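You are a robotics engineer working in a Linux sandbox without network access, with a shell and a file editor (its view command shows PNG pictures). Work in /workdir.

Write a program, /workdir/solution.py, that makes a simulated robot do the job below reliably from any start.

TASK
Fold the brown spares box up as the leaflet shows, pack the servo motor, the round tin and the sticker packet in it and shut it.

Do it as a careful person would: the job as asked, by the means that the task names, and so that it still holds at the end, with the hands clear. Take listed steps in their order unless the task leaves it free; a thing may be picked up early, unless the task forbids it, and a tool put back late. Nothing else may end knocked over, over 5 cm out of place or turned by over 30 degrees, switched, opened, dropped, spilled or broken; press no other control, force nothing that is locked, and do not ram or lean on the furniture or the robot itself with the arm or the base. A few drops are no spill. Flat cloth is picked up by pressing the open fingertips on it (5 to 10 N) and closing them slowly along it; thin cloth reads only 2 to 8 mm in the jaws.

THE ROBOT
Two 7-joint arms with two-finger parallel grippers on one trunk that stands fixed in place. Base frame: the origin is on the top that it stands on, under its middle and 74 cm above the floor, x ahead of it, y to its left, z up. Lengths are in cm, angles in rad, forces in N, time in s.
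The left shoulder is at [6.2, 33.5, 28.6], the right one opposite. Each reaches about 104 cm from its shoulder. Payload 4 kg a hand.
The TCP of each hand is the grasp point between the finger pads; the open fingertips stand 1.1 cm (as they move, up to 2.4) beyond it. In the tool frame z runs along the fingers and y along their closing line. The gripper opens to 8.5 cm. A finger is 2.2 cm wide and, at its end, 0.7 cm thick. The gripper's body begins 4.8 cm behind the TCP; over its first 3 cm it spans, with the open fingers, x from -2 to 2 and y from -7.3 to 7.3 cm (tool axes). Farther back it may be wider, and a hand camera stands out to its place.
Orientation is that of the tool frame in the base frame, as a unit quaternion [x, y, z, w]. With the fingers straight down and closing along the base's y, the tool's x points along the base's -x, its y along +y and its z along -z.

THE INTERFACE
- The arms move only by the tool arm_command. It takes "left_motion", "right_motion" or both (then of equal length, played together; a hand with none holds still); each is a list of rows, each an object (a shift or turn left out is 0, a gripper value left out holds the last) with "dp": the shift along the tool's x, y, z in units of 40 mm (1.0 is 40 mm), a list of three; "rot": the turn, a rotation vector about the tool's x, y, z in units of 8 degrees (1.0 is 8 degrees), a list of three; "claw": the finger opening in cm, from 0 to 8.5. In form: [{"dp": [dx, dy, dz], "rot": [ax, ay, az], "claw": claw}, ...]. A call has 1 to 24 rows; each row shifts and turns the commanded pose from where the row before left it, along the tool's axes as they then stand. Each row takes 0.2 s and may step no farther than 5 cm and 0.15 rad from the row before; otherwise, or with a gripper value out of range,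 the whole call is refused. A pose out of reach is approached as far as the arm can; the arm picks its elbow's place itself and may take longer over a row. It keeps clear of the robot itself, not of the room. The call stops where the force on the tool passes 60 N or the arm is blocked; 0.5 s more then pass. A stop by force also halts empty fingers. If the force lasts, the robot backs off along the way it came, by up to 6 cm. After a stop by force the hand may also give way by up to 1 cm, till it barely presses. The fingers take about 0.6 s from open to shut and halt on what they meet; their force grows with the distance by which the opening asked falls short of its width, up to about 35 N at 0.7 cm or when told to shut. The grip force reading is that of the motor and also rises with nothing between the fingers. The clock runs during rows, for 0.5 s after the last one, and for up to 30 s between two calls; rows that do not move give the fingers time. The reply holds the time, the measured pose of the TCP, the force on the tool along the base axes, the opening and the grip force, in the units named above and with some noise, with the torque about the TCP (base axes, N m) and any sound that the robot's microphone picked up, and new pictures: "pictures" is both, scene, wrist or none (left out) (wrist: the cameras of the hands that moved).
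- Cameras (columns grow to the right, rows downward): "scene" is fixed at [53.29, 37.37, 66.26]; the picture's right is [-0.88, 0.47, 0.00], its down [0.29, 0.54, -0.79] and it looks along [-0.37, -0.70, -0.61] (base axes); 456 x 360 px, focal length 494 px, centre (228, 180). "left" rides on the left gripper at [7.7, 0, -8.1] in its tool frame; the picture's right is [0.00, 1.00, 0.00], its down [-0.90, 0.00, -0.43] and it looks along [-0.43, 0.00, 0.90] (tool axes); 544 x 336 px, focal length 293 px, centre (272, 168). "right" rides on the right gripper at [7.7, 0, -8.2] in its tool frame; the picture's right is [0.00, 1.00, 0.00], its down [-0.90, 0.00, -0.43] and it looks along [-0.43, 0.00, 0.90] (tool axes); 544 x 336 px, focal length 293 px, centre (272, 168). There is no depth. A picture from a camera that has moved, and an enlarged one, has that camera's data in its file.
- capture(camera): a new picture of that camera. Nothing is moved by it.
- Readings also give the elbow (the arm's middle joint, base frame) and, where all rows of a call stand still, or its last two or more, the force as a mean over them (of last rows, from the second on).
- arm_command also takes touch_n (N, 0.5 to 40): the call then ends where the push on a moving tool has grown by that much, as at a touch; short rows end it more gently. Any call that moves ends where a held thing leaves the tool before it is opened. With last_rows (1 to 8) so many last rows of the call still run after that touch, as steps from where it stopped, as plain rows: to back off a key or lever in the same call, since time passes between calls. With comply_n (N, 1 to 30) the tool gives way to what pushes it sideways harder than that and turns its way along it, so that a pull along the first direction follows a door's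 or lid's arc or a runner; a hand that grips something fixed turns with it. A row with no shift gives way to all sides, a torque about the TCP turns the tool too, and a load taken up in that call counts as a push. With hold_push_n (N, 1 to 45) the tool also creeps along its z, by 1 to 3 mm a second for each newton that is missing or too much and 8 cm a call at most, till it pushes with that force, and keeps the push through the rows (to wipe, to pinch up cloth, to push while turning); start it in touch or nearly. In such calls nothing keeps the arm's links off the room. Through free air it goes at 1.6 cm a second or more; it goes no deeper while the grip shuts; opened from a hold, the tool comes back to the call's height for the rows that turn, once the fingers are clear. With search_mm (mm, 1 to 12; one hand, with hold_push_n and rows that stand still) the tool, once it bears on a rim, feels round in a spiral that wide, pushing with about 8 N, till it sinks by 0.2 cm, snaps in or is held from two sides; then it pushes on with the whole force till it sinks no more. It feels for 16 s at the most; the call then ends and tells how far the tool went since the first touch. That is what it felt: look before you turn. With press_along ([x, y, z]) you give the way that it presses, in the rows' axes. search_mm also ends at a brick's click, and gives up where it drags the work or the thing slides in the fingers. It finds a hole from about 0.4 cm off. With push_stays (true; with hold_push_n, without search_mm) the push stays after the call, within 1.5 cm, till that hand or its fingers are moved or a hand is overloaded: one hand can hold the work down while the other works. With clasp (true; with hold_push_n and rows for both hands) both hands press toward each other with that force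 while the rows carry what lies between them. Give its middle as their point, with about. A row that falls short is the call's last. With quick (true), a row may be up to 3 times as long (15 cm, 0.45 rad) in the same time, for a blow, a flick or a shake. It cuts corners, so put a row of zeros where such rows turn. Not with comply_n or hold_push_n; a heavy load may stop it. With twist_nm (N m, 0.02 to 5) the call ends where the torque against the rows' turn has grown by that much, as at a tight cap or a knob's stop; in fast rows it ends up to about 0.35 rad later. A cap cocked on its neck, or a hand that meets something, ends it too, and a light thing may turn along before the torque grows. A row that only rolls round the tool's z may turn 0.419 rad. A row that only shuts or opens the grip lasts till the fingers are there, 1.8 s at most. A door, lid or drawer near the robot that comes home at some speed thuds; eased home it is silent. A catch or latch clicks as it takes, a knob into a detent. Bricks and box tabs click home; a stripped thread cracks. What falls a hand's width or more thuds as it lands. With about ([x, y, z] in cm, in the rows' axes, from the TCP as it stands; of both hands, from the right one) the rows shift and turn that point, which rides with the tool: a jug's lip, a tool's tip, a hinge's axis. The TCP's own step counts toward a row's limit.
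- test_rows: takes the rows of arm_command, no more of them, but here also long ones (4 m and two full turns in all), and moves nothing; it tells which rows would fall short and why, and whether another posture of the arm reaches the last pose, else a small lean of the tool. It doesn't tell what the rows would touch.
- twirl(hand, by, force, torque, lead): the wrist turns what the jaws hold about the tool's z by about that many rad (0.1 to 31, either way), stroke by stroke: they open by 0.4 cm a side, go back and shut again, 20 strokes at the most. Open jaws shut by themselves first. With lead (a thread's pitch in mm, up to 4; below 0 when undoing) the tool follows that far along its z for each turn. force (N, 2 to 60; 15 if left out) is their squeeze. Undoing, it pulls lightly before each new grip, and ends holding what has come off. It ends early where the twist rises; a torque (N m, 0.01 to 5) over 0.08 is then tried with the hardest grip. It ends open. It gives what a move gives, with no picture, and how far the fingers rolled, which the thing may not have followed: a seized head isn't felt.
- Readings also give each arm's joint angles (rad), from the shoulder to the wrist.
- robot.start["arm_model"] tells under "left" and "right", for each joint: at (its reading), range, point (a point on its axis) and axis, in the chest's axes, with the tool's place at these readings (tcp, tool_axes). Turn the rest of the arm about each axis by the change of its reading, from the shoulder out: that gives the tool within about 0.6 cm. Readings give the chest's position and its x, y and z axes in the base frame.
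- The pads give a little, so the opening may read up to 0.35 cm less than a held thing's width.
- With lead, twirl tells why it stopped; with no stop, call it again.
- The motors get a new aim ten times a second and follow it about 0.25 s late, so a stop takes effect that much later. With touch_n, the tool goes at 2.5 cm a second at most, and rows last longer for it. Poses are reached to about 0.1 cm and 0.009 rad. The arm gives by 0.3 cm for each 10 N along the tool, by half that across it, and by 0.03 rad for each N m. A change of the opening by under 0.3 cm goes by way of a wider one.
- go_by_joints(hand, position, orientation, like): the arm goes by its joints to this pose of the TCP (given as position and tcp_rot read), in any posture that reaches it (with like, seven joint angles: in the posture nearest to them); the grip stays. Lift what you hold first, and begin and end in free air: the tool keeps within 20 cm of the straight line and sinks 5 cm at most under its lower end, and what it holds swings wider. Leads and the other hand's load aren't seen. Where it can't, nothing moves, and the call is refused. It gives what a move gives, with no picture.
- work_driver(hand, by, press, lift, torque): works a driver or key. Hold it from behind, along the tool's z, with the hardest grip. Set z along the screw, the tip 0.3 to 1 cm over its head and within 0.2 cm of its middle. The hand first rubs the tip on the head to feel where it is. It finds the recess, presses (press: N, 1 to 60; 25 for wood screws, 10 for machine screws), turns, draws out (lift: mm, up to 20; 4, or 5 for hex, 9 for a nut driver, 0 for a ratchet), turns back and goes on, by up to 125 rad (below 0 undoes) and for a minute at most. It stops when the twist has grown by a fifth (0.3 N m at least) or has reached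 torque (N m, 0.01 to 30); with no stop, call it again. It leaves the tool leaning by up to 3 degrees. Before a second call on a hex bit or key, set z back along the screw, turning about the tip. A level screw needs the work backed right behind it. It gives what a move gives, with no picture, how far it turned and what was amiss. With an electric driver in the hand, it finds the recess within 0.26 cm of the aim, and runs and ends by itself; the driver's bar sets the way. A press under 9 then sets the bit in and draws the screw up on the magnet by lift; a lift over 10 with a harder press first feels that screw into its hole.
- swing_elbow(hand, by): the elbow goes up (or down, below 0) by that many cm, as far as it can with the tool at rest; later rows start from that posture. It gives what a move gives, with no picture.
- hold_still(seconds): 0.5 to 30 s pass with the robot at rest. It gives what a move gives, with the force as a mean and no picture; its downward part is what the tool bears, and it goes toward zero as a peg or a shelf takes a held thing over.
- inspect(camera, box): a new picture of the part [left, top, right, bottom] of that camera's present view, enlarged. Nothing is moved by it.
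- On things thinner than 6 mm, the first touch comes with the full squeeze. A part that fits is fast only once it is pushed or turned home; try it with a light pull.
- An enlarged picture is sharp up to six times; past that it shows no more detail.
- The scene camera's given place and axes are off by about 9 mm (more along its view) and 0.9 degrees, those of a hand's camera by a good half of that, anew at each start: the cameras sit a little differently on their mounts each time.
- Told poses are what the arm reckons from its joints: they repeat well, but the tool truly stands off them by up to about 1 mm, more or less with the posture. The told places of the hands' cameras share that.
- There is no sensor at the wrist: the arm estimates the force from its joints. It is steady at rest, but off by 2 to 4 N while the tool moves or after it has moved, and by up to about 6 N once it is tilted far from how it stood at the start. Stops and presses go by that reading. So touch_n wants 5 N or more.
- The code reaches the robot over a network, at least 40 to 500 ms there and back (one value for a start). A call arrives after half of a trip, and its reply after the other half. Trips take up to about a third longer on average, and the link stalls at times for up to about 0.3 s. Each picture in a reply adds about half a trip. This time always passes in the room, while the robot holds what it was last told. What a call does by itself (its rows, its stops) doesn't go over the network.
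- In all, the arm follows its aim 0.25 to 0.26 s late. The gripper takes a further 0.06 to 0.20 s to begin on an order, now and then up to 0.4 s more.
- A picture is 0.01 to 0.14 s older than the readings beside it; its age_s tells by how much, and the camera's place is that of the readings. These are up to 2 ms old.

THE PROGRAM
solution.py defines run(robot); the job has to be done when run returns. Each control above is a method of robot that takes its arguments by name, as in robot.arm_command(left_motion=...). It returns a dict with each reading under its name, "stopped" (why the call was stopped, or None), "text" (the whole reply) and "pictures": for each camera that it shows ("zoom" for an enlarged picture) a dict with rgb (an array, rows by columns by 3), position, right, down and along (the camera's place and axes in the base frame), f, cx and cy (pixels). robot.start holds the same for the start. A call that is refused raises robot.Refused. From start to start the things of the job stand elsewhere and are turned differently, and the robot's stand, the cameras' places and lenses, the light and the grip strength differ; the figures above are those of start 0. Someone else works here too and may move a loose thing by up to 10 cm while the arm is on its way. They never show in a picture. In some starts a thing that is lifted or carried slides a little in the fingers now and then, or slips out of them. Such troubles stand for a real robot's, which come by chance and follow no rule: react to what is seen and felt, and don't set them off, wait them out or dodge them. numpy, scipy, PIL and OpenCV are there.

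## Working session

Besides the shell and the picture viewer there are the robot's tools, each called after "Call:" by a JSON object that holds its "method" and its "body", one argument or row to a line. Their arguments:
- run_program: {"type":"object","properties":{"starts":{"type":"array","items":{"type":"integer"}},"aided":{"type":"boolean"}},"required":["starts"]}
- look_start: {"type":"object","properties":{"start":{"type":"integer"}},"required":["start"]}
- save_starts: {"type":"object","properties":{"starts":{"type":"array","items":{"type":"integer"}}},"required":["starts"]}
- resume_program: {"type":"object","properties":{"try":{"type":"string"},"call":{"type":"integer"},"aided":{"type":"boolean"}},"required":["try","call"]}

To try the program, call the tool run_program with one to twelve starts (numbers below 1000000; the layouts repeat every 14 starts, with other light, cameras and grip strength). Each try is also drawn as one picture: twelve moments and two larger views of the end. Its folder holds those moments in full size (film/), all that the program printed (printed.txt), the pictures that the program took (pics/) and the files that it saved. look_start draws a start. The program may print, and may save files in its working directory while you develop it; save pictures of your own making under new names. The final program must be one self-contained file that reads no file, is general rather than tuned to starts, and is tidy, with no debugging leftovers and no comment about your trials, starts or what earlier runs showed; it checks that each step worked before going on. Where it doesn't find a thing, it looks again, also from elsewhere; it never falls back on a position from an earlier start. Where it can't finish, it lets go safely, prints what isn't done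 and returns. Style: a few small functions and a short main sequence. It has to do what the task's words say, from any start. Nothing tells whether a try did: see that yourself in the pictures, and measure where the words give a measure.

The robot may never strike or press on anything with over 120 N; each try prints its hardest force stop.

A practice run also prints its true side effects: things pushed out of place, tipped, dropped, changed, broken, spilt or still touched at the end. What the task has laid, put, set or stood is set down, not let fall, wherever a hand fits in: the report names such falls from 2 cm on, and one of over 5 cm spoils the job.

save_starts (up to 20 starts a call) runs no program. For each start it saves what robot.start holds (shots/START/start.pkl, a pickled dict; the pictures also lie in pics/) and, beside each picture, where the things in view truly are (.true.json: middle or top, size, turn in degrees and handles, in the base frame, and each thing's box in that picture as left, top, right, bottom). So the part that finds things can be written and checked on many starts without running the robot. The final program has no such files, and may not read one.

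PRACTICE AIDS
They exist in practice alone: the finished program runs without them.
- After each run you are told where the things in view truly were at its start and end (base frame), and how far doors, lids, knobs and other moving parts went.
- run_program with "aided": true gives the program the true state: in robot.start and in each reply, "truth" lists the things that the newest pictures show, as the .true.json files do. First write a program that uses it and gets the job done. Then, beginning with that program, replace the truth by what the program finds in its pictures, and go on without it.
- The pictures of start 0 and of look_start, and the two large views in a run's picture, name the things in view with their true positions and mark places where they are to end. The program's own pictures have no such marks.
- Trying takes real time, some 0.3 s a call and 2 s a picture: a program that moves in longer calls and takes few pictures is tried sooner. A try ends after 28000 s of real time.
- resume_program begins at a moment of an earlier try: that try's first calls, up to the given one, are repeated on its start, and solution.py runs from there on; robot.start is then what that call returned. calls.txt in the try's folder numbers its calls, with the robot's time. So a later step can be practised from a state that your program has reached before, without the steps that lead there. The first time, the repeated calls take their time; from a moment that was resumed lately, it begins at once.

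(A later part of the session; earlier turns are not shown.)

```bash
cd /workdir; cat src/d_fold.py
```

```text
# ---------------------------------------------------------------- folding the tray

def hold_down(arm, box, u, v, camera, lean, toward=None):
    """Presses the card on the table with the shut fingers till the hand is moved again."""
    R = hand_axes(camera, lean, toward)
    lowest = -np.sign(R[2].round(2)) * vec(1.1, 0.7, 0)
    arm.enter(box.way((u, v, 1.3), R, 0, lowest))
    if not arm.touch(-UP, 2):
        raise Trouble("no table under the hand that holds the card down")
    arm.press(16)


def pinch(arm, what):
    arm.grip(0)
    if not arm.holds_card():
        raise Trouble(f"the {arm.name} hand did not get hold of {what}")


def drag_card(arm, box, goal, flat):
    """Slides the card toward the goal under the open fingertips, as near its middle as the stand allows."""
    places = [(u, 8.2, 1) for u in (-10, -4.5, -2, 2)] if flat else [(-2, 0, 1), (3, 0, 1)]
    at = next((place for place in places if box.point(place)[0] > 19), places[-1])
    arm.enter(box.way(at, hand_axes(0), 7.5))
    arm.touch(-UP, 2)
    arm.press(9, stay=False, rows=3)
    end = Way(arm.aim.p + 1.08 * (goal.point(at) - box.point(at)),
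              turn(UP, 1.05 * (goal.azimuth - box.azimuth)) @ arm.aim.R, 7.5)
    arm.go(end, step=1.5, swing=0.05, hold_push_n=9)
    arm.settle()
    arm.rise()


def peel_side(arm, box):
    """Feels for the side's edge on the table and lifts it by friction along its arc."""
    out = arm.side * V
    arm.enter(box.way(out * (SIDE + WALL + 0.9) + UP, hand_axes(90 * arm.side), 0, (-1.1, 0, 0)))
    arm.touch(-UP, 2, 5)
    if not arm.touch(box.shift(-out), 2):
        return arm.rise()
    arc = []
    for angle in np.linspace(0, 62, 9):
        (c, s), bite = cs(angle), np.interp(angle, (0, 60), (0.55, 0.3))
        arc.append(arm.pose.opened(0).moved(box.shift(out * ((WALL - bite) * c - WALL) + UP * (WALL - bite / 2) * s)))
    arm.go(*arc, step=0.8)


def fold_side(arm, holder, box, angle_now):
    """Folds the side on this arm's hand well past upright, so that it springs back to upright."""
    def at(v, z, lean):
        return box.way((0, arm.side * (SIDE + v), z), hand_axes(90 * arm.side, lean), 0, (-1.1, 0, 0))

    hold_down(holder, box, 0, 4 * holder.side, 90 * holder.side, 20)
    if angle_now < 22:
        peel_side(arm, box)
    else:
        arm.enter(at(6.5, 6, 10))
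    over = [at(4.3 * c + 0.1 * s, 0.1 + 4.3 * s - 0.1 * c, 8) for c, s in map(cs, (105, 120, 130, 140, 148))]
    arm.go(at(5.8, 4.7, 10), at(5.8, 1.7, 32), step=1.5)
    arm.go(at(3, 1.9, 32), at(1.5, 2.9, 25), at(0.1, 3.8, 15), *over, step=0.8)
    arm.wait(20)
    arm.go(over[1], at(0.1, 3.8, 15), at(3, 4.5, 10), at(3, 14, 10), step=1.5)
    holder.rise()


def sweep_ear(arm, box, end, side, camera, lean=0):
    """Sweeps an ear (end: 1 front, -1 back) round its upright crease with one finger of the open hand."""
    across, along = vec(-0.766, -0.643), vec(0.643, -0.766)
    path = []
    for angle, radius, claw in ((-31, 5.3, 8.5), (-15, 5.3, 8), (0, 5.3, 7), (16, 5.3, 5.5), (33, 5.3, 4), (50, 5.3, 4), (70, 3.9, 4),
                                (90, 4.4, 4), (108, 4.6, 4), (125, 4.6, 4), (140, 4.6, 4), (150, 4.6, 4), (160, 4.6, 4)):
        c, s = cs(angle)
        p = vec(7.21, 8.2) + radius * vec(c, -s) + 0.1 * vec(s, c) + (1.1 if angle > 50 else -1.1) * along
        p += across * (claw / 2 + (0.7 if angle > 140 else 0))
        R = hand_axes(camera, lean * np.interp(angle, (33, 50, 70), (1, 0.65, 0)))
        path.append(box.way((end * p[0], side * p[1], 0.7), R, claw))
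    arm.enter(path[0], 15)
    arm.go(*path[1:], step=1.2)
    arm.wait(6)
    arm.go(*path[-2:5:-1])
    arm.rise()


def fold_back_ear(arm, holder, box):
    hold_down(holder, box, 7, 1.5 * holder.side, 20 * holder.side, 32)
    sweep_ear(arm, box, -1, arm.side, -90 - 40 * arm.side, 0 if arm.side > 0 else 16)
    holder.rise()


def fold_front_ear(far, near, box, side):
    hold_down(far, box, -10.5, 0, 180, 20, 160)
    sweep_ear(near, box, 1, side, -50 * side)
    far.rise()


def straighten_sides(arms, box):
    """Pushes the sides, which the sweeps have splayed, upright from both hands at once."""
    def beside(arm, v):
        return box.way((1.5, arm.side * v, 4), hand_axes(90 * arm.side, 20), 0, (-1.1, 0, 0))

    for arm in arms:
        arm.enter(beside(arm, 11))
    go_together(arms, [beside(arm, 9) for arm in arms])
    go_together(arms, [beside(arm, 8) for arm in arms])
    arms[0].wait(2)
    go_together(arms, [beside(arm, 11) for arm in arms])
    go_together(arms, [beside(arm, 13).above(16) for arm in arms])


def crease_front(arm, holder, box):
    """Takes the inner wall from the side, where it overhangs the table, and creases it and the front wall."""
    def fork(wall, curl, aside=45, tilt=0, claw=0, depth=2.6, gap=0):
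        out, (c, s) = slope(wall + curl), cs(aside)
        R = turn(out, -tilt) @ axes_from(-out * s - V * c, V * s - out * c)
        under = -np.sign(R[:, 1] @ slope(wall + curl + 90))
        edge = vec(FRONT, -7.7, 0.1) + WALL * slope(wall) + 0.49 * slope(wall + curl / 4) + (3.4 if aside > 65 else 4) * out
        return box.way(edge, R, claw, (0, under * (claw / 2 - gap), -depth))

    hold_down(holder, box, -4.5, 0.5, 180, 14, 150)
    arm.enter(fork(0, 0, 85, 36, 4.5, -2, 1.5))
    arm.go(fork(0, 0, 85, 36, 4.5, 2.3, 1), fork(10, 4, 85, 30, 3.5, 2.3, 0.1), fork(22, 8, 72, 26, 3, 2.3, 0.1),
           fork(32, 12, 60, 15, 2, 2.3, 0.1), fork(32, 22, 48, 0, 1.2, gap=0.4), step=1, swing=0.1)
    pinch(arm, "the inner wall")
    arm.go(*[fork(wall, curl) for wall, curl in ((30, 45), (28, 65), (27, 82), (27, 100))], step=1, swing=0.1)
    arm.wait(3)
    arm.go(*[fork(wall, curl) for wall, curl in ((42, 76), (60, 56), (76, 44))], step=1, swing=0.1)
    arm.go(fork(60, 45, claw=2.5, gap=1.2), fork(45, 45, claw=3.5, gap=1.7), fork(45, 45, claw=3.5, depth=-4, gap=1.7),
           step=1, swing=0.1)
    arm.rise(18)
    holder.rise()


def tuck_front(arm, holder, box):
    """The front finger sets the front wall upright while the rear one rolls the inner wall down over the ears."""
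    def jaw(u, z, claw=4.5):
        return box.way((u + claw / 2, -2, z), hand_axes(-90, 25), claw)

    hold_down(holder, box, -4.5, 0.5, 180, 14, 150)
    arm.enter(jaw(15, 7.6))
    arm.go(jaw(12.5, 8), jaw(10, 8.7), jaw(8.5, 8.7), jaw(7.1, 8.4), jaw(6.1, 7.95), jaw(5.5, 7.3), jaw(5.2, 6.3),
           jaw(4.9, 5.5), jaw(4.3, 5.2), jaw(3.5, 5.1), jaw(3.9, 4.5, 4), jaw(4.4, 3.8, 3.5), jaw(5, 3.1, 2.9),
           jaw(5.7, 2.5, 2), jaw(6.3, 2.1, 1.3), jaw(7.4, 2.1, 0), step=0.6)
    if not 0.3 < arm.grip(0) < 1:
        raise Trouble("the inner wall did not roll over the ears")
    holder.rise()


def seat_front(far, near, box):
    """Presses the wall's top down and eases the pinch, so that the inner wall slides down till its tabs click home."""
    far.enter(box.way((7.2, 4.5, 7.2), hand_axes(0)))
    far.touch(-UP, 3, 5)
    for force, claw in ((24, 1.3), (12, 0), (30, 1.3), (12, 0), (34, 1.3), (8, 0), (40, 1.3), (12, 0)):
        far.press(force)
        near.grip(claw)
        if far.clicks + near.clicks:
            break
    else:
        raise Trouble("the front wall's tabs did not click home")
    far.rise()
    near.grip(3)
    near.rise()


def lock_front(far, near, box):
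    far.clicks = near.clicks = 0
    tuck_front(near, far, box)
    seat_front(far, near, box)


# ---------------------------------------------------------------- folding the lid

def lid_point(wall, lid, r, v=0, inward=0):
    """The point r along the lid, with the back wall and the lid folded by these angles."""
    return (vec(-FRONT, v, 0.1) + WALL * slope(180 - wall) + r * slope(180 - wall - lid)
            + inward * slope(90 - wall - lid))


def lid_grip(arm, box, claw, lift=0, forward=0):
    """The waypoint for pinching the upright lid from above, across the flap's crease."""
    return box.way((forward - FRONT, 4 * arm.side, 18.2 + lift), hand_axes(90 * arm.side, 27)).opened(claw)


def raise_back_wall(far, near, box, wall_now):
    """Tips the tray on its front edge, takes the lid with the near hand and lowers the tray in front of it."""
    def lift(tilt):
        return 2 * FRONT * cs(tilt)[1]

    def tipped(tilt, claw=0):
        R = turn(V, tilt)
        p = vec(-FRONT, 0, lift(tilt) + 0.02 * min(tilt, 10)) + R @ vec(FRONT + 2, 8.1, 4.3)
        return box.tcp_way(p, R @ hand_axes(180, 18), claw)

    def catch(lean, claw, deeper=0):
        c, s = cs(lean)
        return lid_grip(near, box, claw, lift(68) + 18.2 * (s - 1) + 0.15 - deeper, -18.2 * c)

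    near.jump(box.tcp_way((-5, -20, 36), hand_axes(-90, 27)))
    far.enter(tipped(0, 3.5))
    pinch(far, "the side")
    far.go(*map(tipped, (10, 20, 35, 50, 68)), step=1.5, swing=0.1)
    leans = 90 + (wall_now - 23.5) * vec(1, 0.55, 0.13)
    near.go(catch(leans[0], 8.5, 0.7).back(9))
    near.go(catch(leans[0], 8.5, 0.7), catch(leans[1], 6, 0.5), catch(leans[2], 3), catch(90, 1.5), step=1.5)
    near.grip(0)
    tilt = 68
    while tilt > 26 and near.holds_card():
        tilt -= 8.6
        go_together((far, near), (tipped(tilt), lid_grip(near, box, 0, lift(tilt) + 0.35)))
    if not near.holds_card():
        near.let_go(7)
        pinch(far, "the side")
        far.go(*map(tipped, np.linspace(tilt, 0, 6)), step=1.5, swing=0.1)
        raise Trouble("the lid did not stay in the near hand")
    far.grip(3.5)
    far.go(far.aim.back(6), far.aim.moved(box.shift((6, 8, 14))))
    near.go(lid_grip(near, box, 0), step=1)


def fold_wing(arm, box):
    """Sweeps the wing on this arm's side far inward, while the other hand holds the lid upright."""
    path = []
    for angle, radius in ((-35, 4.2), (0, 3.7), (25, 3.7), (50, 3.7), (75, 3.8), (90, 3.9), (105, 2.8), (120, 3.6),
                          (138, 3.7), (163, 3.7)):
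        c, s = cs(angle)
        u, v = radius * s - 0.1 * c + (1.1 if angle > 90 else -1.1), radius * c + 0.1 * s + 0.45
        path.append(box.way((u - FRONT, arm.side * (7.72 + v), 14), hand_axes(0, 45, 75 * arm.side)))
    arm.jump(path[0].moved(box.shift((14, 9 * arm.side, 10))))
    arm.go(path[0].moved(box.shift((0, 7 * arm.side, 3))), path[0], step=3)
    arm.go(*path[1:], step=1)
    arm.wait(8)
    arm.go(path[-1].moved(box.shift((4, 0, 0))), path[-1].moved(box.shift((10, 8 * arm.side, 8))))


def hand_lid_over(giver, taker, box):
    grip = lid_grip(taker, box, 3)
    taker.jump(grip.back(11).moved(box.shift(4 * taker.side * V)))
    taker.go(grip.back(11), grip)
    pinch(taker, "the lid")
    giver.grip(2.5)
    giver.go(giver.aim.back(10), giver.aim.back(10).moved(box.shift((8, 6 * giver.side, 0))))


def fold_flap(far, near, box):
    """With the flap in the far hand, lays the lid back and bends the flap forward."""
    def flap(wall, angle, claw=0):
        out, (c, s) = slope(180 - wall - angle), cs(np.interp(angle, (0, 60), (22, 27)))
        return box.way(lid_point(wall, 0, LID, 2) + 1.5 * out, axes_from(V * c - out * s, -out * c - V * s)).opened(claw)

    hold_down(near, box, 2, -1, 0, 20, -40)
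    far.grip(1.2)
    far.go(lid_grip(far, box, 1.2), flap(90, 0, 1.2), step=1)
    pinch(far, "the flap")
    far.go(*[flap(*angles) for angles in ((80, 15), (70, 32), (62, 50), (54, 66), (44, 82), (37, 95), (32, 105))],
            step=1.5, swing=0.1)
    far.wait(4)
    far.go(flap(32, 85), flap(32, 65), step=1.5)
    far.grip(3)
    far.go(far.aim.back(8), far.aim.back(8).moved(box.shift((0, 3, 5))), step=1.5)
    near.rise()


def corner_way(box, p, pitch=0, claw=8.5, aside=0):
    """The far hand astride the lid and its flap, with the rear pad's lower corner on p."""
    R = turn(V, pitch) @ hand_axes(90, 20 + 15 * aside)
    return box.way(p + (2.3 + 3 * aside) * V, R, claw, (1.1, -np.sign(R[0, 1]) * claw / 2, 0))


def shut_lid(far, near, box, wall_now):
    """Swings the lid over against the near hand, then tucks the flap in against that hand set behind the box."""
    def on_lid(rise, short=3.4):
        return lid_point(90, 90 - rise, LID - short, 0, -0.1)

    def tuck(rise, flap):
        span = lid_point(90, 90 - rise, LID) + 3 * slope(rise - flap) + 0.1 * slope(rise - flap + 90) - on_lid(rise)
        return corner_way(box, on_lid(rise), np.degrees(np.arctan2(-span[2], span[0])), np.linalg.norm(span))

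    front_stop = box.way((7.7, 0, 2.5), hand_axes(0, 45), 7.5, (-1.1, 0, 0))
    near.enter(front_stop.moved(box.shift(2 * U)), 14)
    near.go(front_stop, step=1)
    far.enter(corner_way(box, lid_point(wall_now, 0, 14.3) - vec(2, 0, 2.2), aside=1), 24)
    far.go(*[corner_way(box, lid_point(wall, 0, 14.3) - vec(0.1, 0, 2.1), aside=np.interp(wall, (66, 90), (1, 0.2)))
              for wall in np.linspace(wall_now, 90, 7)], step=1)
    far.go(*[corner_way(box, on_lid(*place)) for place in ((82, 2.4), (72, 2.7), (60, 3.1), (50, 3.4))], step=1)
    near.go(front_stop.moved(box.shift((4, -4, 0))), front_stop.moved(box.shift((4, -20, 10))))
    far.go(corner_way(box, on_lid(40), 5), corner_way(box, on_lid(32), 8), step=1)
    back_stop = box.way((-7.7, -1.5, 3.2), hand_axes(180), 7.5, (-1.1, 0, 0))
    near.jump(back_stop.moved(box.shift((0, -13, 14))))
    near.go(*[back_stop.moved(box.shift(d)) for d in ((-2, -6, 7), (-2, 0, 0), (0, 0, 0))])
    far.go(corner_way(box, on_lid(25), 8, 7), *[tuck(*angles) for angles in (
        (25, 70), (25, 85), (25, 97), (25, 108), (21, 108), (17, 106), (13, 100))], step=0.7, swing=0.06)
    far.grip(5.2)
    far.go(*[corner_way(box, on_lid(rise), pitch, 5.2) for rise, pitch in ((13, 10), (13, 0), (6, -4), (0, -6))],
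            step=0.7, swing=0.06)
    far.wait(3)
    far.rise()
    near.go(back_stop.moved(box.shift((-2, 0, 0))), back_stop.moved(box.shift((-1, -6, 12))))
```

```bash
cd /workdir; cat src/e_pack.py src/f_main.py
```

```text
# ---------------------------------------------------------------- packing

class Kind(NamedTuple):
    """How a thing is found, its length and width, and its place in the box."""
    find: object
    length: float
    width: float
    slot: tuple


KINDS = {"servo motor": Kind(find_servo, 5.4, 4.2, (-3.3, -2.8)),
         "round tin": Kind(find_tin, 4.3, 4.3, (2.8, 0)),
         "sticker packet": Kind(find_packet, 5.5, 3.6, (-3.3, 2.8))}
LOOKOUTS = [Way(vec(*place), hand_axes(*angles), 8.5) for place, angles in (
    ((38, -32, 26), (0,)), ((30, -44, 26), (90, 20, -90)), ((28, -47, 24), (0, 12)), ((37, -27, 24), (-90,)))]


def find_thing(arm, name):
    """Looks for a thing from where the hand is and then from elsewhere. Returns it and the view that shows it."""
    sightings = []
    for post in (None, *LOOKOUTS):
        view = arm.view(post)
        sightings.append((KINDS[name].find(view), view))
        if sightings[-1][0].doubt < 1:
            break
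    thing, view = min(sightings, key=lambda sighting: sighting[0].doubt)
    if thing.doubt > 2.7:
        raise Trouble(f"the {name} is nowhere to be seen")
    return thing, view


def rim(kind, thing):
    """Points round the top edge of a thing."""
    points = np.array([level(azimuth) for azimuth in range(0, 360, 30)])
    if kind.length > kind.width:
        points = np.clip(1.9 * points, -1, 1)
    return thing.centre + 2 * UP + points * vec(kind.length, kind.width, 0) / 2 @ turn(UP, thing.azimuth).T


def obstacles_round(name, view, box, fold):
    """Points on the card and round the other things in view."""
    others = [(kind, kind.find(view)) for other, kind in KINDS.items() if other != name]
    return np.vstack([edge_dots(box, panels(fold))[0], *[rim(kind, thing) for kind, thing in others if thing.doubt < 2]])


def clearance(way, obstacles):
    """How near fingers, knuckles and camera come to an obstacle when the hand goes straight down on the waypoint."""
    balls = [(x, side * (way.claw / 2 + 0.35), 1, 0.45) for x in (-0.7, 0.7) for side in (-1, 1)]
    balls = vec(*balls, (0, 5, -5.5, 2), (0, -5, -5.5, 2), (7.8, 0, -8.8, 2.5))
    gaps = (way.p + balls[:, :3] @ way.R.T)[:, None] - obstacles
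    gaps[..., 2] = np.maximum(gaps[..., 2], 0)
    return (np.linalg.norm(gaps, axis=2) - balls[:, 3:]).min()


def choose_grasp(arm, kind, thing, obstacles):
    """The best grasp that is clear and in reach, its azimuth and whether the hand then also fits into the box."""
    grasps = []
    for twist, lean in product(range(0, 360, 90 if kind.length > kind.width else 20), range(0, 45, 5)):
        azimuth, (c, s), width = thing.azimuth + twist, cs(lean), kind.length if twist % 180 else kind.width
        askew = abs((azimuth - azimuth_of(thing.centre - arm.shoulder) + 180) % 360 - 180)
        way = tip_way(thing.centre + UP * (0.35 + 1.1 * s) - 0.6 * s / c * level(azimuth), hand_axes(azimuth, lean), width)
        way, fits = way.opened(width + 2.2), lean <= 15 and width == kind.width
        if askew < 110 and np.linalg.norm(way.p - HAND * way.R[:, 2] - arm.shoulder) > 26:
            grasps.append((min(clearance(way, obstacles), 0.8) + 0.4 * fits - lean / 60 - askew / 600, way, azimuth, fits))
    if not grasps:
        raise Trouble("a thing to pack lies out of reach")
    return max(grasps, key=lambda grasp: grasp[0])[1:]


def take(arm, kind, thing, way):
    """Checks from close above that the thing is still there, feels down and grips. Returns whether it has it."""
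    arm.enter(way.moved(7 * UP).opened(8.5), 20)
    nearer = kind.find(arm.view())
    if nearer.doubt > 2 * max(thing.doubt, 1) or np.linalg.norm(nearer.centre - thing.centre) > 1.2:
        return False
    arm.go(way.moved(nearer.centre - thing.centre + 5 * UP))
    return not arm.touch(-UP, 5, 8) and arm.grip(0) > 1.5


def free_spot(box, obstacles):
    spots = [box.point((u, v, 0)) for u in (0, -4, 3) for v in (-20, -17)]
    return max(spots, key=lambda spot: min(np.linalg.norm(obstacles - spot, axis=1).min(), 7))


def pack(arm, name, box, fold):
    """Puts a thing in the box, clear of where wings and flap come down, if need be by way of a spot beside the box."""
    kind = KINDS[name]
    for _ in range(10):
        thing, view = find_thing(arm, name)
        reach = box.local(rim(kind, thing))
        if -8 < reach[:, 0].min() and reach[:, 0].max() < 6.2 and np.abs(reach[:, 1]).max() < 7:
            return
        obstacles = obstacles_round(name, view, box, fold)
        way, azimuth, fits = choose_grasp(arm, kind, thing, obstacles)
        if take(arm, kind, thing, way):
            goal, heading = (box.point((*kind.slot, 0.2)), box.azimuth) if fits else (free_spot(box, obstacles), 0)
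            height = 7.5 if fits or np.abs(reach[:, :2]).max() < 10 else 3
            R = turn(UP, heading - azimuth)
            end = Way(goal + R @ (way.p - thing.centre), R @ way.R, 0)
            arm.go(arm.aim.moved(height * UP), end.moved(height * UP), end.moved(2 * UP), holding=True)
        arm.let_go()
    raise Trouble(f"the {name} could not be put in the box")


# ---------------------------------------------------------------- the job

WORK = Frame(34.8, -16.3, 0)
SPREAD = (13, 13, 36)


def posts(arm):
    """Where a hand's camera sees the box: from its own side, from the front and from the other side."""
    return [WORK.tcp_way((u, v * arm.side, z), hand_axes(camera * arm.side, lean), 8.5)
            for u, v, z, camera, lean in ((-4, 18, 28, 90, 15), (8, 4, 26, 0, 5), (-4, -3, 28, -90, 0))]


class Job:
    """What is known of the box: where it lies and how far each crease is folded."""

    def __init__(self, robot):
        views = [View(picture, np.zeros(6)) for picture in robot.start["pictures"].values()]
        x, y, azimuth = search_card(views, FLAT, Frame(30, 0, 0), (20, 48, 84)).pose
        side = 1 if y < 0 else -1
        self.far, self.near = self.arms = (Arm(robot, "left", side), Arm(robot, "right", -side))[::side]
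        self.box, self.fold = Frame(x, side * y, side * azimuth), dict(FLAT)

    def views(self, count):
        """Pictures by both hands from so many of their posts, or with none from where they are."""
        if not count:
            return [arm.view() for arm in self.arms]
        for arm in self.arms[::-1]:
            with suppress(Trouble):
                arm.stand_at(posts(arm)[0])
        return [arm.view(post) for arm in self.arms for post in posts(arm)[count - 1::-1]]

    def look(self, creases=(), guesses=({},), holding=False):
        """Finds the box, near its last place or farther off, in one of the guessed shapes, and measures these creases."""
        for count in (0, 0) if holding else (1, 3):
            views, fits = self.views(count), []
            for guess, moved in product(guesses, (False, True)):
                fold = {**self.fold, **guess}
                near = search_card(views, fold, self.box, SPREAD) if moved else self.box
                fits.append(measure_card(views, near, fold, creases))
                if fits[-1][2] > 0.82:
                    break
            box, fold, share = max(fits, key=lambda fit: fit[2])
            if share > 0.6:
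                self.box, self.fold = box, fold
                return
        raise Trouble("the box is not seen in the shape that it should have")

    def calibrate(self):
        """Learns from the flat card how the hands' cameras sit on their mounts."""
        views = self.views(3)
        near = fit_card(views, search_card(views, self.fold, self.box, SPREAD), self.fold, (20, 10))[0]
        self.box, _, share = fit_card(views, near, self.fold, (10, 6, 3, 2, 2), [arm.mount for arm in self.arms])
        if share < 0.6:
            raise Trouble("the flat box is not seen clearly")

    def place(self, leeway):
        """Slides the card to where both hands reach it and its inner wall overhangs the table."""
        for _ in range(6):
            if np.all(np.abs(self.box.pose - WORK.pose) < leeway):
                return
            drag_card(self.far, self.box, WORK, not any(self.fold.values()))
            self.box = WORK
            self.look()
        raise Trouble("the box would not slide to where both hands reach it")

    def step(self, name, action, wanted, also=(), tries=3, holding=False):
        """Does the action till each crease in wanted is seen within its range. Also tells other creases' new angles."""
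        for _ in range(tries):
            if tries > 1 and not holding:
                self.place((1.5, 2.5, 5))
            before, trouble = dict(self.fold), None
            try:
                action()
            except Trouble as error:
                if holding:
                    raise
                trouble = error
                self.let_go()
            expected = dict(also, **{crease: np.mean(span) for crease, span in wanted.items()})
            self.look(list(wanted), (before, expected) if trouble else (expected, before), holding)
            if not trouble and all(low <= self.fold[crease] <= high for crease, (low, high) in wanted.items()):
                return
        raise trouble or Trouble(f"{name} would not fold")

    def let_go(self):
        """Frees both hands, a shut one that may be holding the card down last."""
        for arm in sorted(self.arms, key=lambda arm: -arm.pose.claw):
            with suppress(Trouble):
                arm.let_go(4)


def lay_out(job):
    if np.linalg.norm(job.box.origin - WORK.origin) > 28:
        raise Trouble("the flat box lies too far from where both hands can fold it")
    job.calibrate()
    job.place((0.8, 0.8, 2.5))
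    job.calibrate()


def fold_tray(job):
    far, near = job.arms
    for name, action, wanted in (
            ("the far side", lambda: fold_side(far, near, job.box, job.fold["side+"]), {"side+": (72, 104)}),
            ("the near side", lambda: fold_side(near, far, job.box, job.fold["side-"]), {"side-": (72, 104)}),
            ("the far back ear", lambda: fold_back_ear(far, near, job.box), {"side+": (60, 98), "back ear+": (78, 110)}),
            ("the near back ear", lambda: fold_back_ear(near, far, job.box), {"side-": (60, 98), "back ear-": (78, 110)}),
            ("the far front ear", lambda: fold_front_ear(far, near, job.box, 1), {"front ear+": (78, 110)}),
            ("the near front ear", lambda: fold_front_ear(far, near, job.box, -1), {"front ear-": (78, 110)}),
            ("the sides", lambda: straighten_sides(job.arms, job.box), {"side+": (81, 97), "side-": (81, 97)}),
            ("the front wall", lambda: crease_front(near, far, job.box), {"front wall": (20, 52), "inner wall": (25, 75)})):
        job.step(name, action, wanted)
    job.step("the inner wall", lambda: lock_front(far, near, job.box), {"front wall": (80, 102)},
             {"wall top": 90, "inner wall": 90, "side+": 90, "side-": 90}, tries=1)


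def crease_lid(job):
    """Raises the back wall and, with the lid held upright, folds the wings and then the flap."""
    (far, near), box = job.arms, job.box
    raise_back_wall(far, near, box, job.fold["back wall"])
    job.box = Frame(*box.point(1.1 * U)[:2], box.azimuth)
    job.look(["back wall"], [{"back wall": 77, "lid": 13}], holding=True)
    for arm, holder, wing in ((far, near, "wing+"), (near, far, "wing-")):
        pinch(holder, "the lid")
        job.step(f"the {arm.name} wing", lambda: fold_wing(arm, box), {wing: (80, 112)}, holding=True)
        if arm is far:
            hand_lid_over(near, far, box)
    fold_flap(far, near, job.box)


def fold_lid(job):
    job.step("the lid", lambda: crease_lid(job),
             {"back wall": (15, 49), "wing+": (78, 114), "wing-": (78, 114), "flap": (40, 80)}, {"lid": 0}, tries=4)


def fill_box(job):
    for name in KINDS:
        pack(job.near, name, job.box, job.fold)


def shut_box(job):
    job.look(["back wall"])
    job.step("the lid", lambda: shut_lid(job.far, job.near, job.box, job.fold["back wall"]),
             {"back wall": (80, 100), "lid": (80, 100)}, {"flap": 88}, tries=1)
    if job.fold["back wall"] + job.fold["lid"] < 175:
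        raise Trouble("the lid stands ajar")


def run(robot):
    job = Job(robot)
    stages = {"laying the card out": lay_out, "folding the tray": fold_tray, "folding the lid": fold_lid,
              "packing": fill_box, "shutting the box": shut_box}
    for done, stage in enumerate(stages.values()):
        try:
            stage(job)
        except Trouble as trouble:
            job.let_go()
            print(f"Not done: {', '.join(list(stages)[done:])} ({trouble}).")
            return
    print("The box is folded, packed and shut.")
```

```bash
cd /workdir; cat src/z_log.py src/z_trace.py src/z_x.py; ls dev; cat dev/top.py dev/data.py dev/t7.py dev/logs.sh; ls runs | tail -12; ls runs/060* ; ls shots
```

```text
import pickle, traceback
np.set_printoptions(precision=1, suppress=True, linewidth=200)
_log=open('log.txt','w'); _print=print
def print(*a):
    _log.write(' '.join(str(x) for x in a)+'\n'); _log.flush()
    if a and str(a[0]).startswith(('Not done','The box','Traceback')): _print(*a)
NAMES={'right side':'side+','left side':'side-','right front ear':'front ear+','left front ear':'front ear-','right back ear':'back ear+','left back ear':'back ear-','front wall':'front wall','wall top':'wall top','inner wall':'inner wall','back wall':'back wall','lid':'lid','right lid wing':'wing+','left lid wing':'wing-','lid flap':'flap'}
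ABBR={'side+':'S+','side-':'S-','front ear+':'FE+','front ear-':'FE-','back ear+':'BE+','back ear-':'BE-','front wall':'FW','wall top':'WT','inner wall':'IW','back wall':'BW','lid':'LID','wing+':'W+','wing-':'W-','flap':'FL'}
TRUE={}; COUNT=[0]; FLIP=[1]
_ai=Arm.__init__
def _init(s,*a): _ai(s,*a); FLIP[0]=s.flip[1]
Arm.__init__=_init
def truefold():
    return {(v if FLIP[0]>0 else v.translate(str.maketrans('+-','-+'))):TRUE[k]['now'] for k,v in NAMES.items() if k in TRUE}
class Spy:
    def __init__(s,robot): s.r=robot; s.start=robot.start; s.Refused=robot.Refused
    def __getattr__(s,name):
        def f(**kw):
            COUNT[0]+=1
            try: r=getattr(s.r,name)(**kw)
            except s.Refused as e: COUNT[0]-=1; print('refused',name,str(e)[:200]); raise
            for x in r.get('truth') or []: TRUE[x['name'].replace('brown spares box ','')]=x
            if r.get('stopped') and 'as much as was asked' not in r['stopped']: print(f'[{COUNT[0]}]','lost' if 'held thing left' in r['stopped'] else r['stopped'][:100])
            for l in r['text'].split('\n'):
                if l.startswith('heard') or 'out of reach' in l: print(f'[{COUNT[0]}]',l[:150])
            for h in ('left','right'):
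                if h+'_ft_force' in r and np.linalg.norm(r[h+"_ft_force"])>42: print(f'[{COUNT[0]}] F',h,np.round(r[h+'_ft_force']),np.array(r[h+'_position']))
            return r
        return f
_measure=measure_card
def measure_card(views,box,fold,creases):
    r=_measure(views,box,fold,creases)
    tf=truefold()
    print(f'[{COUNT[0]}]',r[0].pose,f'q{r[2]:.2f}',*[f'{ABBR[k]}={r[1][k]:.0f}'+(f'({tf[k]:.0f})' if k in tf else '') for k in creases])
    pickle.dump(dict(pics=[v.picture for v in views],flip=FLIP[0],mounts=[v.mount.copy() for v in views],box=box.pose,fold=dict(fold),creases=creases,got=(r[0].pose,r[1],r[2]),true=tf),open(f'v{COUNT[0]:03d}_look.pkl','wb'))
    return r
_cal=Job.calibrate
def calibrate(job):
    try: _cal(job)
    finally: print(f'[{COUNT[0]}] cal',job.box.pose,*[str(a.mount.round(1)) for a in job.arms])
Job.calibrate=calibrate
def _wrap(name,find):
    def f(view):
        t=find(view)
        if sys._getframe(1).f_code.co_name in('find_thing','pack','take'):
            print(f'[{COUNT[0]}]',name[:9],t.centre[:2],f'{t.azimuth:.0f} d{t.doubt:.1f}')
            pickle.dump(dict(pics=[view.picture],flip=FLIP[0],mounts=[view.mount.copy()]),open(f'v{COUNT[0]:03d}_thing.pkl','wb'))
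        return t
    return f
import sys
for _k in KINDS: KINDS[_k]=KINDS[_k]._replace(find=_wrap(_k,KINDS[_k].find))
_lg=Job.let_go
def let_go(job): print(f'[{COUNT[0]}] LETGO',sys.exc_info()[1]); _lg(job)
Job.let_go=let_go
_run=run
def run(robot):
    try: _run(Spy(robot))
    except Exception: print(traceback.format_exc())
SAID={}
def short(arms,label='',cams=('right',)):
    for c in cams: arms[0].robot.capture(camera=c)
    f=truefold(); out=[]; b=TRUE['brown spares box']
    for k,v in f.items():
        if abs(v-SAID.get(k,0))>1.5: SAID[k]=v; out.append(f'{ABBR[k]}={v:.0f}')
    for k,v,t in (('x',b['centre'][0],0.15),('y',FLIP[0]*b['centre'][1],0.15),('az',FLIP[0]*(b['yaw']-90),0.9),('tilt',b['tilt'],0.9)):
        if abs(v-SAID.get(k,0))>t: SAID[k]=v; out.append(f'{k}={v:.1f}')
    print(label,*out,*[f'{h[0]}{np.round(F)}' for h,F in FORCE.items() if np.linalg.norm(F)>5])
FORCE={}
_note=Arm.note
def note(s,r):
    _note(s,r)
    for h in('left','right'): FORCE[h]=np.array(r[h+'_ft_force'])
Arm.note=note
_go=Arm.go
TRACE=[]
def go(s,*path,**k):
    if not TRACE: return _go(s,*path,**k)
    if all(w is path[0] or (np.allclose(w.p,path[0].p) and w.claw==path[0].claw) for w in path):
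        r=_go(s,*path,**k); short([s],f'{s.name[0]}z{s.pose.p[2]:.1f}o{s.pose.claw:.1f}',TRACE); return r
    for i,w in enumerate(path):
        r=_go(s,w,**k); short([s],f'{i}',TRACE)
    return r
Arm.go=go
def bare(robot,pose,fold=None,mounts=None,side=1):
    job=Job.__new__(Job); job.far,job.near=job.arms=(Arm(robot,'left',side),Arm(robot,'right',-side))[::side]
    job.box=Frame(*pose); job.fold={**FLAT,**(fold or {})}
    if mounts: job.far.mount[:],job.near.mount[:]=mounts
    return job
def _run(robot):
    job=Job(robot); print(job.box.pose)
    _v=Job.views
    def views(job,n):
        V=_v(job,n); job.V=V; return V
    Job.views=views
    job.calibrate()
    T={k:v for k,v in TRUE.items() if 'box' not in k or k=='brown spares box'}
    pickle.dump(dict(pics=[v.picture for v in job.V],flip=FLIP[0],mounts=[v.mount.copy() for v in job.V],box=job.box.pose,start=robot.start['pictures'],true=T),open('survey.pkl','wb'))
    print(T.get('leaflet'))
data.py
det.py
dry.py
e1.py
e10.py
e11.py
e2.py
e3.py
e4.py
e5.py
e6.py
e7.py
e8.py
e9.py
kin.py
last.sh
lib.py
lib0.py
logs.sh
mk.sh
mont.py
old
ortho.py
pv.py
rec.py
s2.py
src_v1
srch.py
st.py
state.py
t1.py
t2.py
t3.py
t4.py
t5.py
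t6.py
t7.py
top.py
vt.py
import sys,json,numpy as np,cv2
from PIL import Image
def load(p):
    j=json.load(open(p.replace('.png','.json'))); j['rgb']=np.array(Image.open(p).convert('RGB')); return j
xs=np.arange(-15,80,0.2); ys=np.arange(75,-45,-0.2)
G=np.dstack(np.meshgrid(xs,ys,0.0))
out=[]
for p in sys.argv[1:]:
    j=load(p); A=np.column_stack([j[k] for k in('right','down','along')]); s=(G-np.array(j['position']))@A
    px=np.float32(np.array([j['cx'],j['cy']])-0.5+j['f']*s[...,:2]/np.maximum(s[...,2:],1))
    im=cv2.remap(j['rgb'],np.clip(px,-9,9999),None,cv2.INTER_LINEAR)
    for x in range(-10,80,10): cv2.line(im,(int((x+15)*5),0),(int((x+15)*5),600),(255,255,0) if x else (255,0,0),1); cv2.putText(im,str(x),(int((x+15)*5),595),0,0.35,(255,255,255))
    for y in range(-40,80,10): cv2.line(im,(0,int((75-y)*5)),(475,int((75-y)*5)),(255,255,0) if y else (255,0,0),1); cv2.putText(im,str(y),(0,int((75-y)*5)),0,0.35,(255,255,255))
    out.append(im)
Image.fromarray(np.hstack(out)).save('/workdir/pics/m.png')
import glob,json,re,pickle,time,os,numpy as np
from PIL import Image
exec(''.join(open(f).read() for f in sorted(glob.glob('/workdir/src/[a-f]_*.py'))))
np.set_printoptions(precision=1,suppress=True,linewidth=200)
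BOX={0:(29.2,-21.8,13),1:(25.2,-27.7,20),2:(30.6,-19,12),3:(34.7,-20.5,1),4:(28.8,-22.8,8),5:(26.9,-21.1,-8),6:(26.9,-28.7,4),7:(29,-25.6,27),8:(19.9,16.3,50),9:(25.9,-15.9,16),10:(26.1,-20.7,16),11:(28.2,-26.9,17),12:(29.9,-25.9,-30),13:(30.7,-26.9,19)}
def load(p):
    j=json.load(open(p.replace('.png','.json'))); j={k:(np.array(v) if isinstance(v,list) else v) for k,v in j.items()}; j['rgb']=np.array(Image.open(p).convert('RGB')); return j
def starts():
    out={}
    for d in sorted(glob.glob('/workdir/shots/*')):
        out[int(os.path.basename(d))]=list(pickle.load(open(d+'/start.pkl','rb'))['pictures'].values())
    return out
def surveys():
    out={}
    for d in sorted(glob.glob('/workdir/runs/0[4-9]*')):
        s=int(d.split('start')[1]); f=[p for p in sorted(glob.glob(d+'/pics/0[0-3]*.png')) if '000_' not in p][:6]
        if len(f)==6 and [os.path.basename(p)[:3] for p in f]==['012','016','020','024','028','032']: out[s]=f
    return out
def survey_views(s,files,cal=True):
    flip=vec(1,-1 if s%14==8 else 1,1); m={'left':np.zeros(6),'right':np.zeros(6)}
    W=[View(load(p),m['left' if 'left' in p else 'right'],flip) for p in files]
    b=Frame(*(vec(*BOX[s%14])*vec(1,flip[1],flip[1])))
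    if cal: b=fit_card(W,b,dict(FLAT),(10,6,3,2,2),list(m.values()))[0]
    return W,b
exec(open('/workdir/dev/data.py').read())
out=[]
for d in sorted(glob.glob('/workdir/shots/*')):
    s=int(os.path.basename(d)); D=pickle.load(open(d+'/start.pkl','rb'))
    out.append((s%14,round((D['left_position'][1]+D['right_position'][1])/2),round(BOX[s%14][1])))
print(sorted(out))
def board(across,up): return vec(8.7,0,0)+np.multiply.outer(across,V)+np.multiply.outer(up,vec(-17.4,0,27.5)/32.5)
def find_leaflet(views):
    across,up=np.linspace(-19,19,12),np.linspace(2,20,6)
    def border(d): return np.vstack([board(across,d+0*across),board(21-d+0*up,up),board(d-21+0*up,up)])
    best=Frame(27,0,0)
    for width,spread,step in((3,(33,45,180),(3,3,12)),(1,(4,4,12),(1,1,3)),(0.4,(1,1,3),(0.33,0.33,1))):
        imgs=[(cv2.GaussianBlur(cv2.dilate(v.pale,np.ones((int(7*width)|1,)*2)),(0,0),2*width),cv2.GaussianBlur(v.light,(0,0),2*width)) for v in views]
        def score(placed):
            a,b=placed(border(1.2*width)),placed(border(-1.2*width))
            return sum(np.nansum(np.clip(sample(i,v.project(a))-sample(o,v.project(b)),-0.25,0.25),1) for v,(i,o) in zip(views,imgs))
        best,sc=search(score,best,spread,step)
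    return best,sc
for s,f in surveys().items():
    W,b=survey_views(s,f); t=time.time(); l,sc=find_leaflet(W); print(s,s%14,l.pose,round(sc,1),round(time.time()-t,1),flush=True)
#!/bin/bash
# logs.sh N : logs of the newest N runs
cd /workdir/runs; for d in $(ls -d [0-9]* | tail -${1:-1}); do echo "== $d"; cut -c1-${2:-220} $d/log.txt | awk '{printf "%s | ",$0}END{print ""}'; done
053_start27
053_start42
054_start18
055_start18
056_start18
057_start18
058_start22
059_start8
060_start22
060_start36
060_start50
060_start8
runs/060_start22:
calls.txt
film
film.png
log.txt
pics
printed.txt
solution.py

runs/060_start36:
calls.txt
film
film.png
log.txt
pics
printed.txt
solution.py
survey.pkl

runs/060_start50:
calls.txt
film
film.png
log.txt
pics
printed.txt
solution.py
survey.pkl

runs/060_start8:
calls.txt
film
film.png
log.txt
pics
printed.txt
solution.py
survey.pkl
0
1
10
101
102
103
104
105
106
107
108
109
11
110
111
112
113
12
120
13
2
22
3
36
4
5
50
6
64
7
78
8
9
92
```

```bash
cd /workdir; cat dev/rec.py dev/srch.py dev/det.py; cat dev/state.py dev/mont.py
```

```text
"""Records the waypoints of each step in the box frame and checks them at a box pose (mirrored world: near arm = right)."""
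import glob,numpy as np
exec(''.join(open(f).read() for f in sorted(glob.glob('/workdir/src/[a-f]_*.py'))))
np.set_printoptions(precision=1,suppress=True,linewidth=200)
class Mock(Arm):
    def __init__(s,name,side,T): s.name,s.side,s.T=name,side,T; s.aim=None; s.clicks=1; s.shoulder=vec(6,33*side,28.58)
    @property
    def pose(s): return s.aim._replace(claw=s.aim.claw or 0.4)
    def put(s,w,j=0): s.aim=w; s.T.append((s.side,w,j))
    def jump(s,w): s.put(w,1)
    def go(s,*path,**k):
        for w in subdivide(s.aim,path,2.5,0.2): s.put(w)
        return True
    def touch(s,d,depth,force=6): s.go(s.aim.moved(d*1.0)); return True
    def press(s,*a,**k): pass
    def wait(s,t): pass
    def settle(s): pass
    def holds_card(s): return True
def go_together(arms,ends):
    for a,e in zip(arms,ends): a.go(e)
B=Frame(0,0,0)
def record(f):
    T=[]; l,r=Mock('left',1,T),Mock('right',-1,T)
    try: f(l,r)
    except Trouble as e: print('trouble',e)
    return T
HS=lambda o:np.array([(0,sg*y,z,r) for sg in(-1,1) for y,z,r in((o/2+.35,1.4,.9),(o/2+.5,-.2,1.2),(o/2+1,-2,1.5),(3+o*.28,-3.7,1.9),(4.6+o*.08,-6.2,2))]+[(6,3,-13.6,2.2),(6,-3,-13.6,2.2),(0,0,-7.5,3.7),(0,0,-11,3.8),(0,0,-15,3.8),(0,0,-19,3.8),(0,0,-23,3.8),(0,0,-27,4.2),(0,0,-31,5),(-3.6,0,-8.7,2.1),(7.8,0,-8.8,2.1),(5.5,0,-13.6,2.4)])
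def prep(T,mirror=False):
    """arrays per role: P,R,spheres; and index pairs in time"""
    M=np.diag([1,-1 if mirror else 1,1.]); D={1:[],-1:[]}; pairs=[]
    for side,w,j in T:
        D[side].append((M@w.p,M@w.R@M,w.claw,j)); pairs.append((len(D[1])-1,len(D[-1])-1))
    out={}
    for s,L in D.items():
        if not L: continue
        P=np.array([x[0] for x in L]); R=np.array([x[1] for x in L]); H=np.array([HS(x[2]) for x in L])
        out[s]=P,R,P[:,None]+np.einsum('nij,nkj->nki',R,H[...,:3]),H[0,:,3],np.array([x[3] for x in L])
    return out,np.array([p for p in pairs if min(p)>=0]).reshape(-1,2)
def arm_at(side,P,R):
    S=vec(6,33*side,28.58); W=P-HAND*R[:,:,2]; d=W-S; span=np.linalg.norm(d,axis=1); sp=np.clip(span,12,73.4)
    h=np.arctan2(d[:,1],d[:,0]); pitch=np.arctan2(np.hypot(d[:,0],d[:,1]),d[:,2])-np.arccos((UPPER_ARM**2+sp**2-FOREARM**2)/(2*UPPER_ARM*sp))
    E=S+UPPER_ARM*np.c_[np.sin(pitch)*np.cos(h),np.sin(pitch)*np.sin(h),np.cos(pitch)]
    el=np.arccos((sp**2-UPPER_ARM**2-FOREARM**2)/(2*UPPER_ARM*FOREARM))
    q=(Rotation.from_euler('ZY',np.c_[h,pitch+el]).inv()*Rotation.from_matrix(R*vec(-1,-1,1))).as_euler('ZYZ')
    t=np.linspace(0,1,7)[None,:,None]
    C=np.concatenate([S+(E-S)[:,None]*t,E[:,None]+(W-E)[:,None]*t,np.broadcast_to(S*vec(1,1,0)+t*UP*28,(len(P),7,3))],1)
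    return span,q,C,np.r_[[4.8]*7,[4.2]*7,[4.7]*7]
LEAF=[(34.3,7,-41)]
def leaflet_gap(C,r):
    x,y,a=LEAF[0]; d=C-vec(x,y,0); al=d@level(a); fr=d@level(a-90); z=C[...,2]
    n=vec(27.5,17.4)/np.hypot(27.5,17.4); p=np.stack([fr,z],-1); A=vec(8.7,0); Bq=vec(-8.7,27.5)
    t=np.clip((p-A)@(Bq-A)/((Bq-A)@(Bq-A)),0,1); g=np.linalg.norm(p-A-t[...,None]*(Bq-A),axis=-1)
    g=np.where(((p-A)@n<0)&(fr>-8.7)&(fr<8.7),0,g)
    return np.hypot(g,np.maximum(abs(al)-21,0))-r
def pole_gap(C,r): return np.hypot(C[...,0],C[...,1])-r-np.where(C[...,2]<16,6,3)
def check(pre,box,swap=False):
    D,pairs=pre; res={}; bodies={}
    for s,(P,R,C,r,J) in D.items():
        side=-s if swap else s; n='LR'[side<0]
        span,q,AC,ar=arm_at(side,box.point(P),box.R@R); HC=box.point(C)
        res[n+'near']=span.min()-24.4; res[n+'far']=73.3-span.max(); res[n+'bend']=(2.04-q[:,1].max())*20
        ok=q[:,1]>0.25; spin=np.where(ok,q[:,2],0); res[n+'spin']=(3.05-abs(spin).max())*20
        CC=np.concatenate([HC,AC],1); rr=np.r_[r,ar]; bodies[s]=CC,rr
        res[n+'leaf']=leaflet_gap(CC,rr).min(); res[n+'pole']=pole_gap(CC,rr).min()
        res[n+'self']=(np.linalg.norm(HC[:,:,None]-AC[:,None,14:],axis=-1)-r[:,None]-4.7).min()
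    if len(pairs):
        pr=pairs[::2]; (a,ra),(b,rb)=bodies[1],bodies[-1]
        res['arms']=(np.linalg.norm(a[pr[:,0]][:,:,None]-b[pr[:,1]][:,None],axis=-1)-ra[:,None]-rb).min()
    return res
def bad(res,lim=1.5): return ' '.join(f'{k}={v:.1f}' for k,v in res.items() if v<lim)
def _lid(l,r,f):
    f(l,r)
def held(a): a.put(lid_grip(a,B,0),1)
STEPS={'side+':lambda l,r:fold_side(l,r,B,0),'side-':lambda l,r:fold_side(r,l,B,0),'be+':lambda l,r:fold_back_ear(l,r,B),'be-':lambda l,r:fold_back_ear(r,l,B),
 'fe+':lambda l,r:fold_front_ear(l,r,B,1),'fe-':lambda l,r:fold_front_ear(l,r,B,-1),'straight':lambda l,r:straighten_sides((l,r),B),'crease':lambda l,r:crease_front(r,l,B),
 'lock':lambda l,r:(tuck_front(r,l,B),seat_front(l,r,B)),'raise':lambda l,r:raise_back_wall(l,r,B,0),'wing+':lambda l,r:(held(r),fold_wing(l,B),hand_lid_over(r,l,B)),
 'wing-':lambda l,r:(held(l),fold_wing(r,B)),'flap':lambda l,r:(held(l),fold_flap(l,r,B)),'shut':lambda l,r:shut_lid(l,r,B,32)}
if __name__=='__main__':
    import sys
    REC={k:record(f) for k,f in STEPS.items()}
    keep=LEAF[0]; LEAF[0]=(-100,0,0)
    print('normal'); [print(' ',k,bad(check(prep(T),WORK),3)) for k,T in REC.items()]
    LEAF[0]=keep
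    for pose in eval(sys.argv[1]):
        print(pose)
        for k,T in REC.items(): print(' ',k,bad(check(prep(T),Frame(*pose))),'  || mirrored:',bad(check(prep(T,True),Frame(*pose),True)) if k[:2] not in('si','be','st') else '')
exec(open('/workdir/dev/rec.py').read().split("\nif __name__")[0])
import sys
N=level(-45.5); EDGE=54.5
def fold_for(k):
    order=list(STEPS); i=order.index(k); f=dict(FLAT)
    if i>=2: f['side+']=f['side-']=88
    if i>=6: f.update({n:90 for n in f if 'ear' in n})
    if i>=8: f.update({'front wall':90,'wall top':90,'inner wall':90})
    if i>=10: f.update({'back wall':35})
    return f
def card_ok(k,box,dots):
    p=box.point(dots); g=min(leaflet_gap(p,0).min()-0.7,(np.hypot(p[:,0]-6,p[:,1]+33)-5).min())
    if list(STEPS).index(k)>=9: g=min(g,(np.hypot(p[:,0],p[:,1])-5.5).min())
    e=lambda u,v:EDGE-box.point((u,v,0))@N
    g=min(g,e(2,0)-2)
    if k.startswith('side'): g=min(g,e(0,15),e(0,-15))
    if k=='crease': g=min(g,-e(15,-8),-e(15,-16)) 
    if k in('lock','raise','shut'): g=min(g,e(8.5,8),e(8.5,-8))
    return g
if __name__=='__main__':
  for k in sys.argv[1:] or STEPS:
    T=record(STEPS[k]); dots=edge_dots(B,panels(fold_for(k)))[0]
    cands=[Frame(x,y,a) for x in np.arange(22,46,2) for y in np.arange(-38,-12,2) for a in range(-72,0,6)]
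    cands=[b for b in cands if card_ok(k,b,dots)>0]
    for mirror,swap in((0,0),(1,1),(0,1),(1,0)):
        pre=prep(T[::2],mirror); out=[]
        for b in cands:
            r=check((pre[0],pre[1][:0]),b,swap); out.append((min(v for n,v in r.items()),b))
        out.sort(key=lambda x:-x[0]); b=out[0][1]
        if out[0][0]>-5: print(k,'mirror' if mirror else '','swap' if swap else '',len(cands),sum(o[0]>0.5 for o in out),b.pose,bad(check(prep(T,mirror),b,swap),2),flush=True)
exec(open('/workdir/dev/srch.py').read().split("\nif __name__")[0])
def detail(T,box,lim=1.5):
    for i,(side,w,j) in enumerate(T):
        r=check(prep([T[i]]),box)
        if bad(r,lim): print('   ',i,'LR'[side<0],'J' if j else '',w.p,w.R[:,2].round(2),bad(r,lim))
if __name__=='__main__':
    for k,pose in eval(sys.argv[1]):
        T=record(STEPS[k]); print(k,pose,len(T),bad(check(prep(T),Frame(*pose))),f'card {card_ok(k,Frame(*pose),edge_dots(B,panels(fold_for(k)))[0]):.1f}')
        if len(sys.argv)>2: detail(T[::int(sys.argv[2])],Frame(*pose),0.5)
import sys,pickle,numpy as np
D=pickle.load(open(sys.argv[1],'rb')); p,f,q=D['got']; m=D['mounts']
print('STATE=',([round(float(x),3) for x in p],{k:round(float(v),1) for k,v in f.items()},[[round(float(x),3) for x in a] for a in (m[0],m[-1])]))
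import sys,cv2,numpy as np
# usage: mont.py cols width files...
cols=int(sys.argv[1]); w=int(sys.argv[2]); fs=sys.argv[3:]
ims=[]
for f in fs:
    i=cv2.imread(f)
    if i is None: print('missing',f); continue
    i=cv2.resize(i,(w,int(i.shape[0]*w/i.shape[1])),interpolation=cv2.INTER_CUBIC if w>i.shape[1] else cv2.INTER_AREA)
    cv2.putText(i,f.split('/')[-1][:-4],(4,14),0,0.5,(0,255,255),1,cv2.LINE_AA); ims.append(i)
rows=[]
for r in range(0,len(ims),cols):
    row=ims[r:r+cols]; h=max(i.shape[0] for i in row)
    row=[np.pad(i,((0,h-i.shape[0]),(0,0),(0,0))) for i in row]+[np.zeros((h,w,3),np.uint8)]*(cols-len(row))
    rows.append(np.hstack(row))
cv2.imwrite('/workdir/pics/m.png',np.vstack(rows))
```

Call:
{"method": "look_start", "body": {
  "start": 8
}}

```text
time_s: 0.0
left_position: [41.67, 43.41, 33.04]
left_tcp_rot: [0.0, 1.0, 0.0, 0.0]
left_ft_force: [0.0, 0.0, 0.0]
left_ft_torque: [0.0, 0.0, 0.0]
left_opening: 8.51
left_grasp_force: 0.1
left_joint angles: [0.134, 0.154, 0.503, 1.632, -0.075, 1.375, -2.765]
left_elbow: [12.71, 32.69, 70.11]
right_position: [37.54, 1.03, 25.66]
right_tcp_rot: [0.0, 1.0, 0.0, -0.001]
right_ft_force: [0.0, 0.0, 0.0]
right_ft_torque: [0.0, 0.0, 0.0]
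right_opening: 8.51
right_grasp_force: 0.0
right_joint angles: [0.803, 0.412, -0.026, 1.501, 0.01, 1.23, 2.313]
right_elbow: [18.11, -21.31, 67.11]
chest position: [-0.01, 0.01, 28.57]
chest axes: [[1.0, -0.0002, 0.0], [0.0002, 1.0, 0.0], [0.0, 0.0, 1.0]]
pictures: runs/062_start8/pics/000_scene.png, runs/062_start8/pics/000_right.png, runs/062_start8/pics/000_left.png
```

View /workdir/runs/062_start8/pics/000_scene.png

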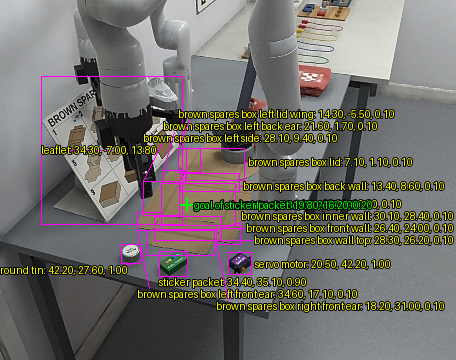

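```bash
cd /workdir; ls runs/060_start8/pics; python3 dev/mont.py 3 544 $(ls runs/060_start8/pics/0*.png | grep -v 000_ | head -6)
```

```text
000_left.json
000_left.png
000_right.json
000_right.png
000_scene.json
000_scene.png
012_right.json
012_right.png
016_right.json
016_right.png
020_right.json
020_right.png
024_left.json
024_left.png
028_left.json
028_left.png
032_left.json
032_left.png
```

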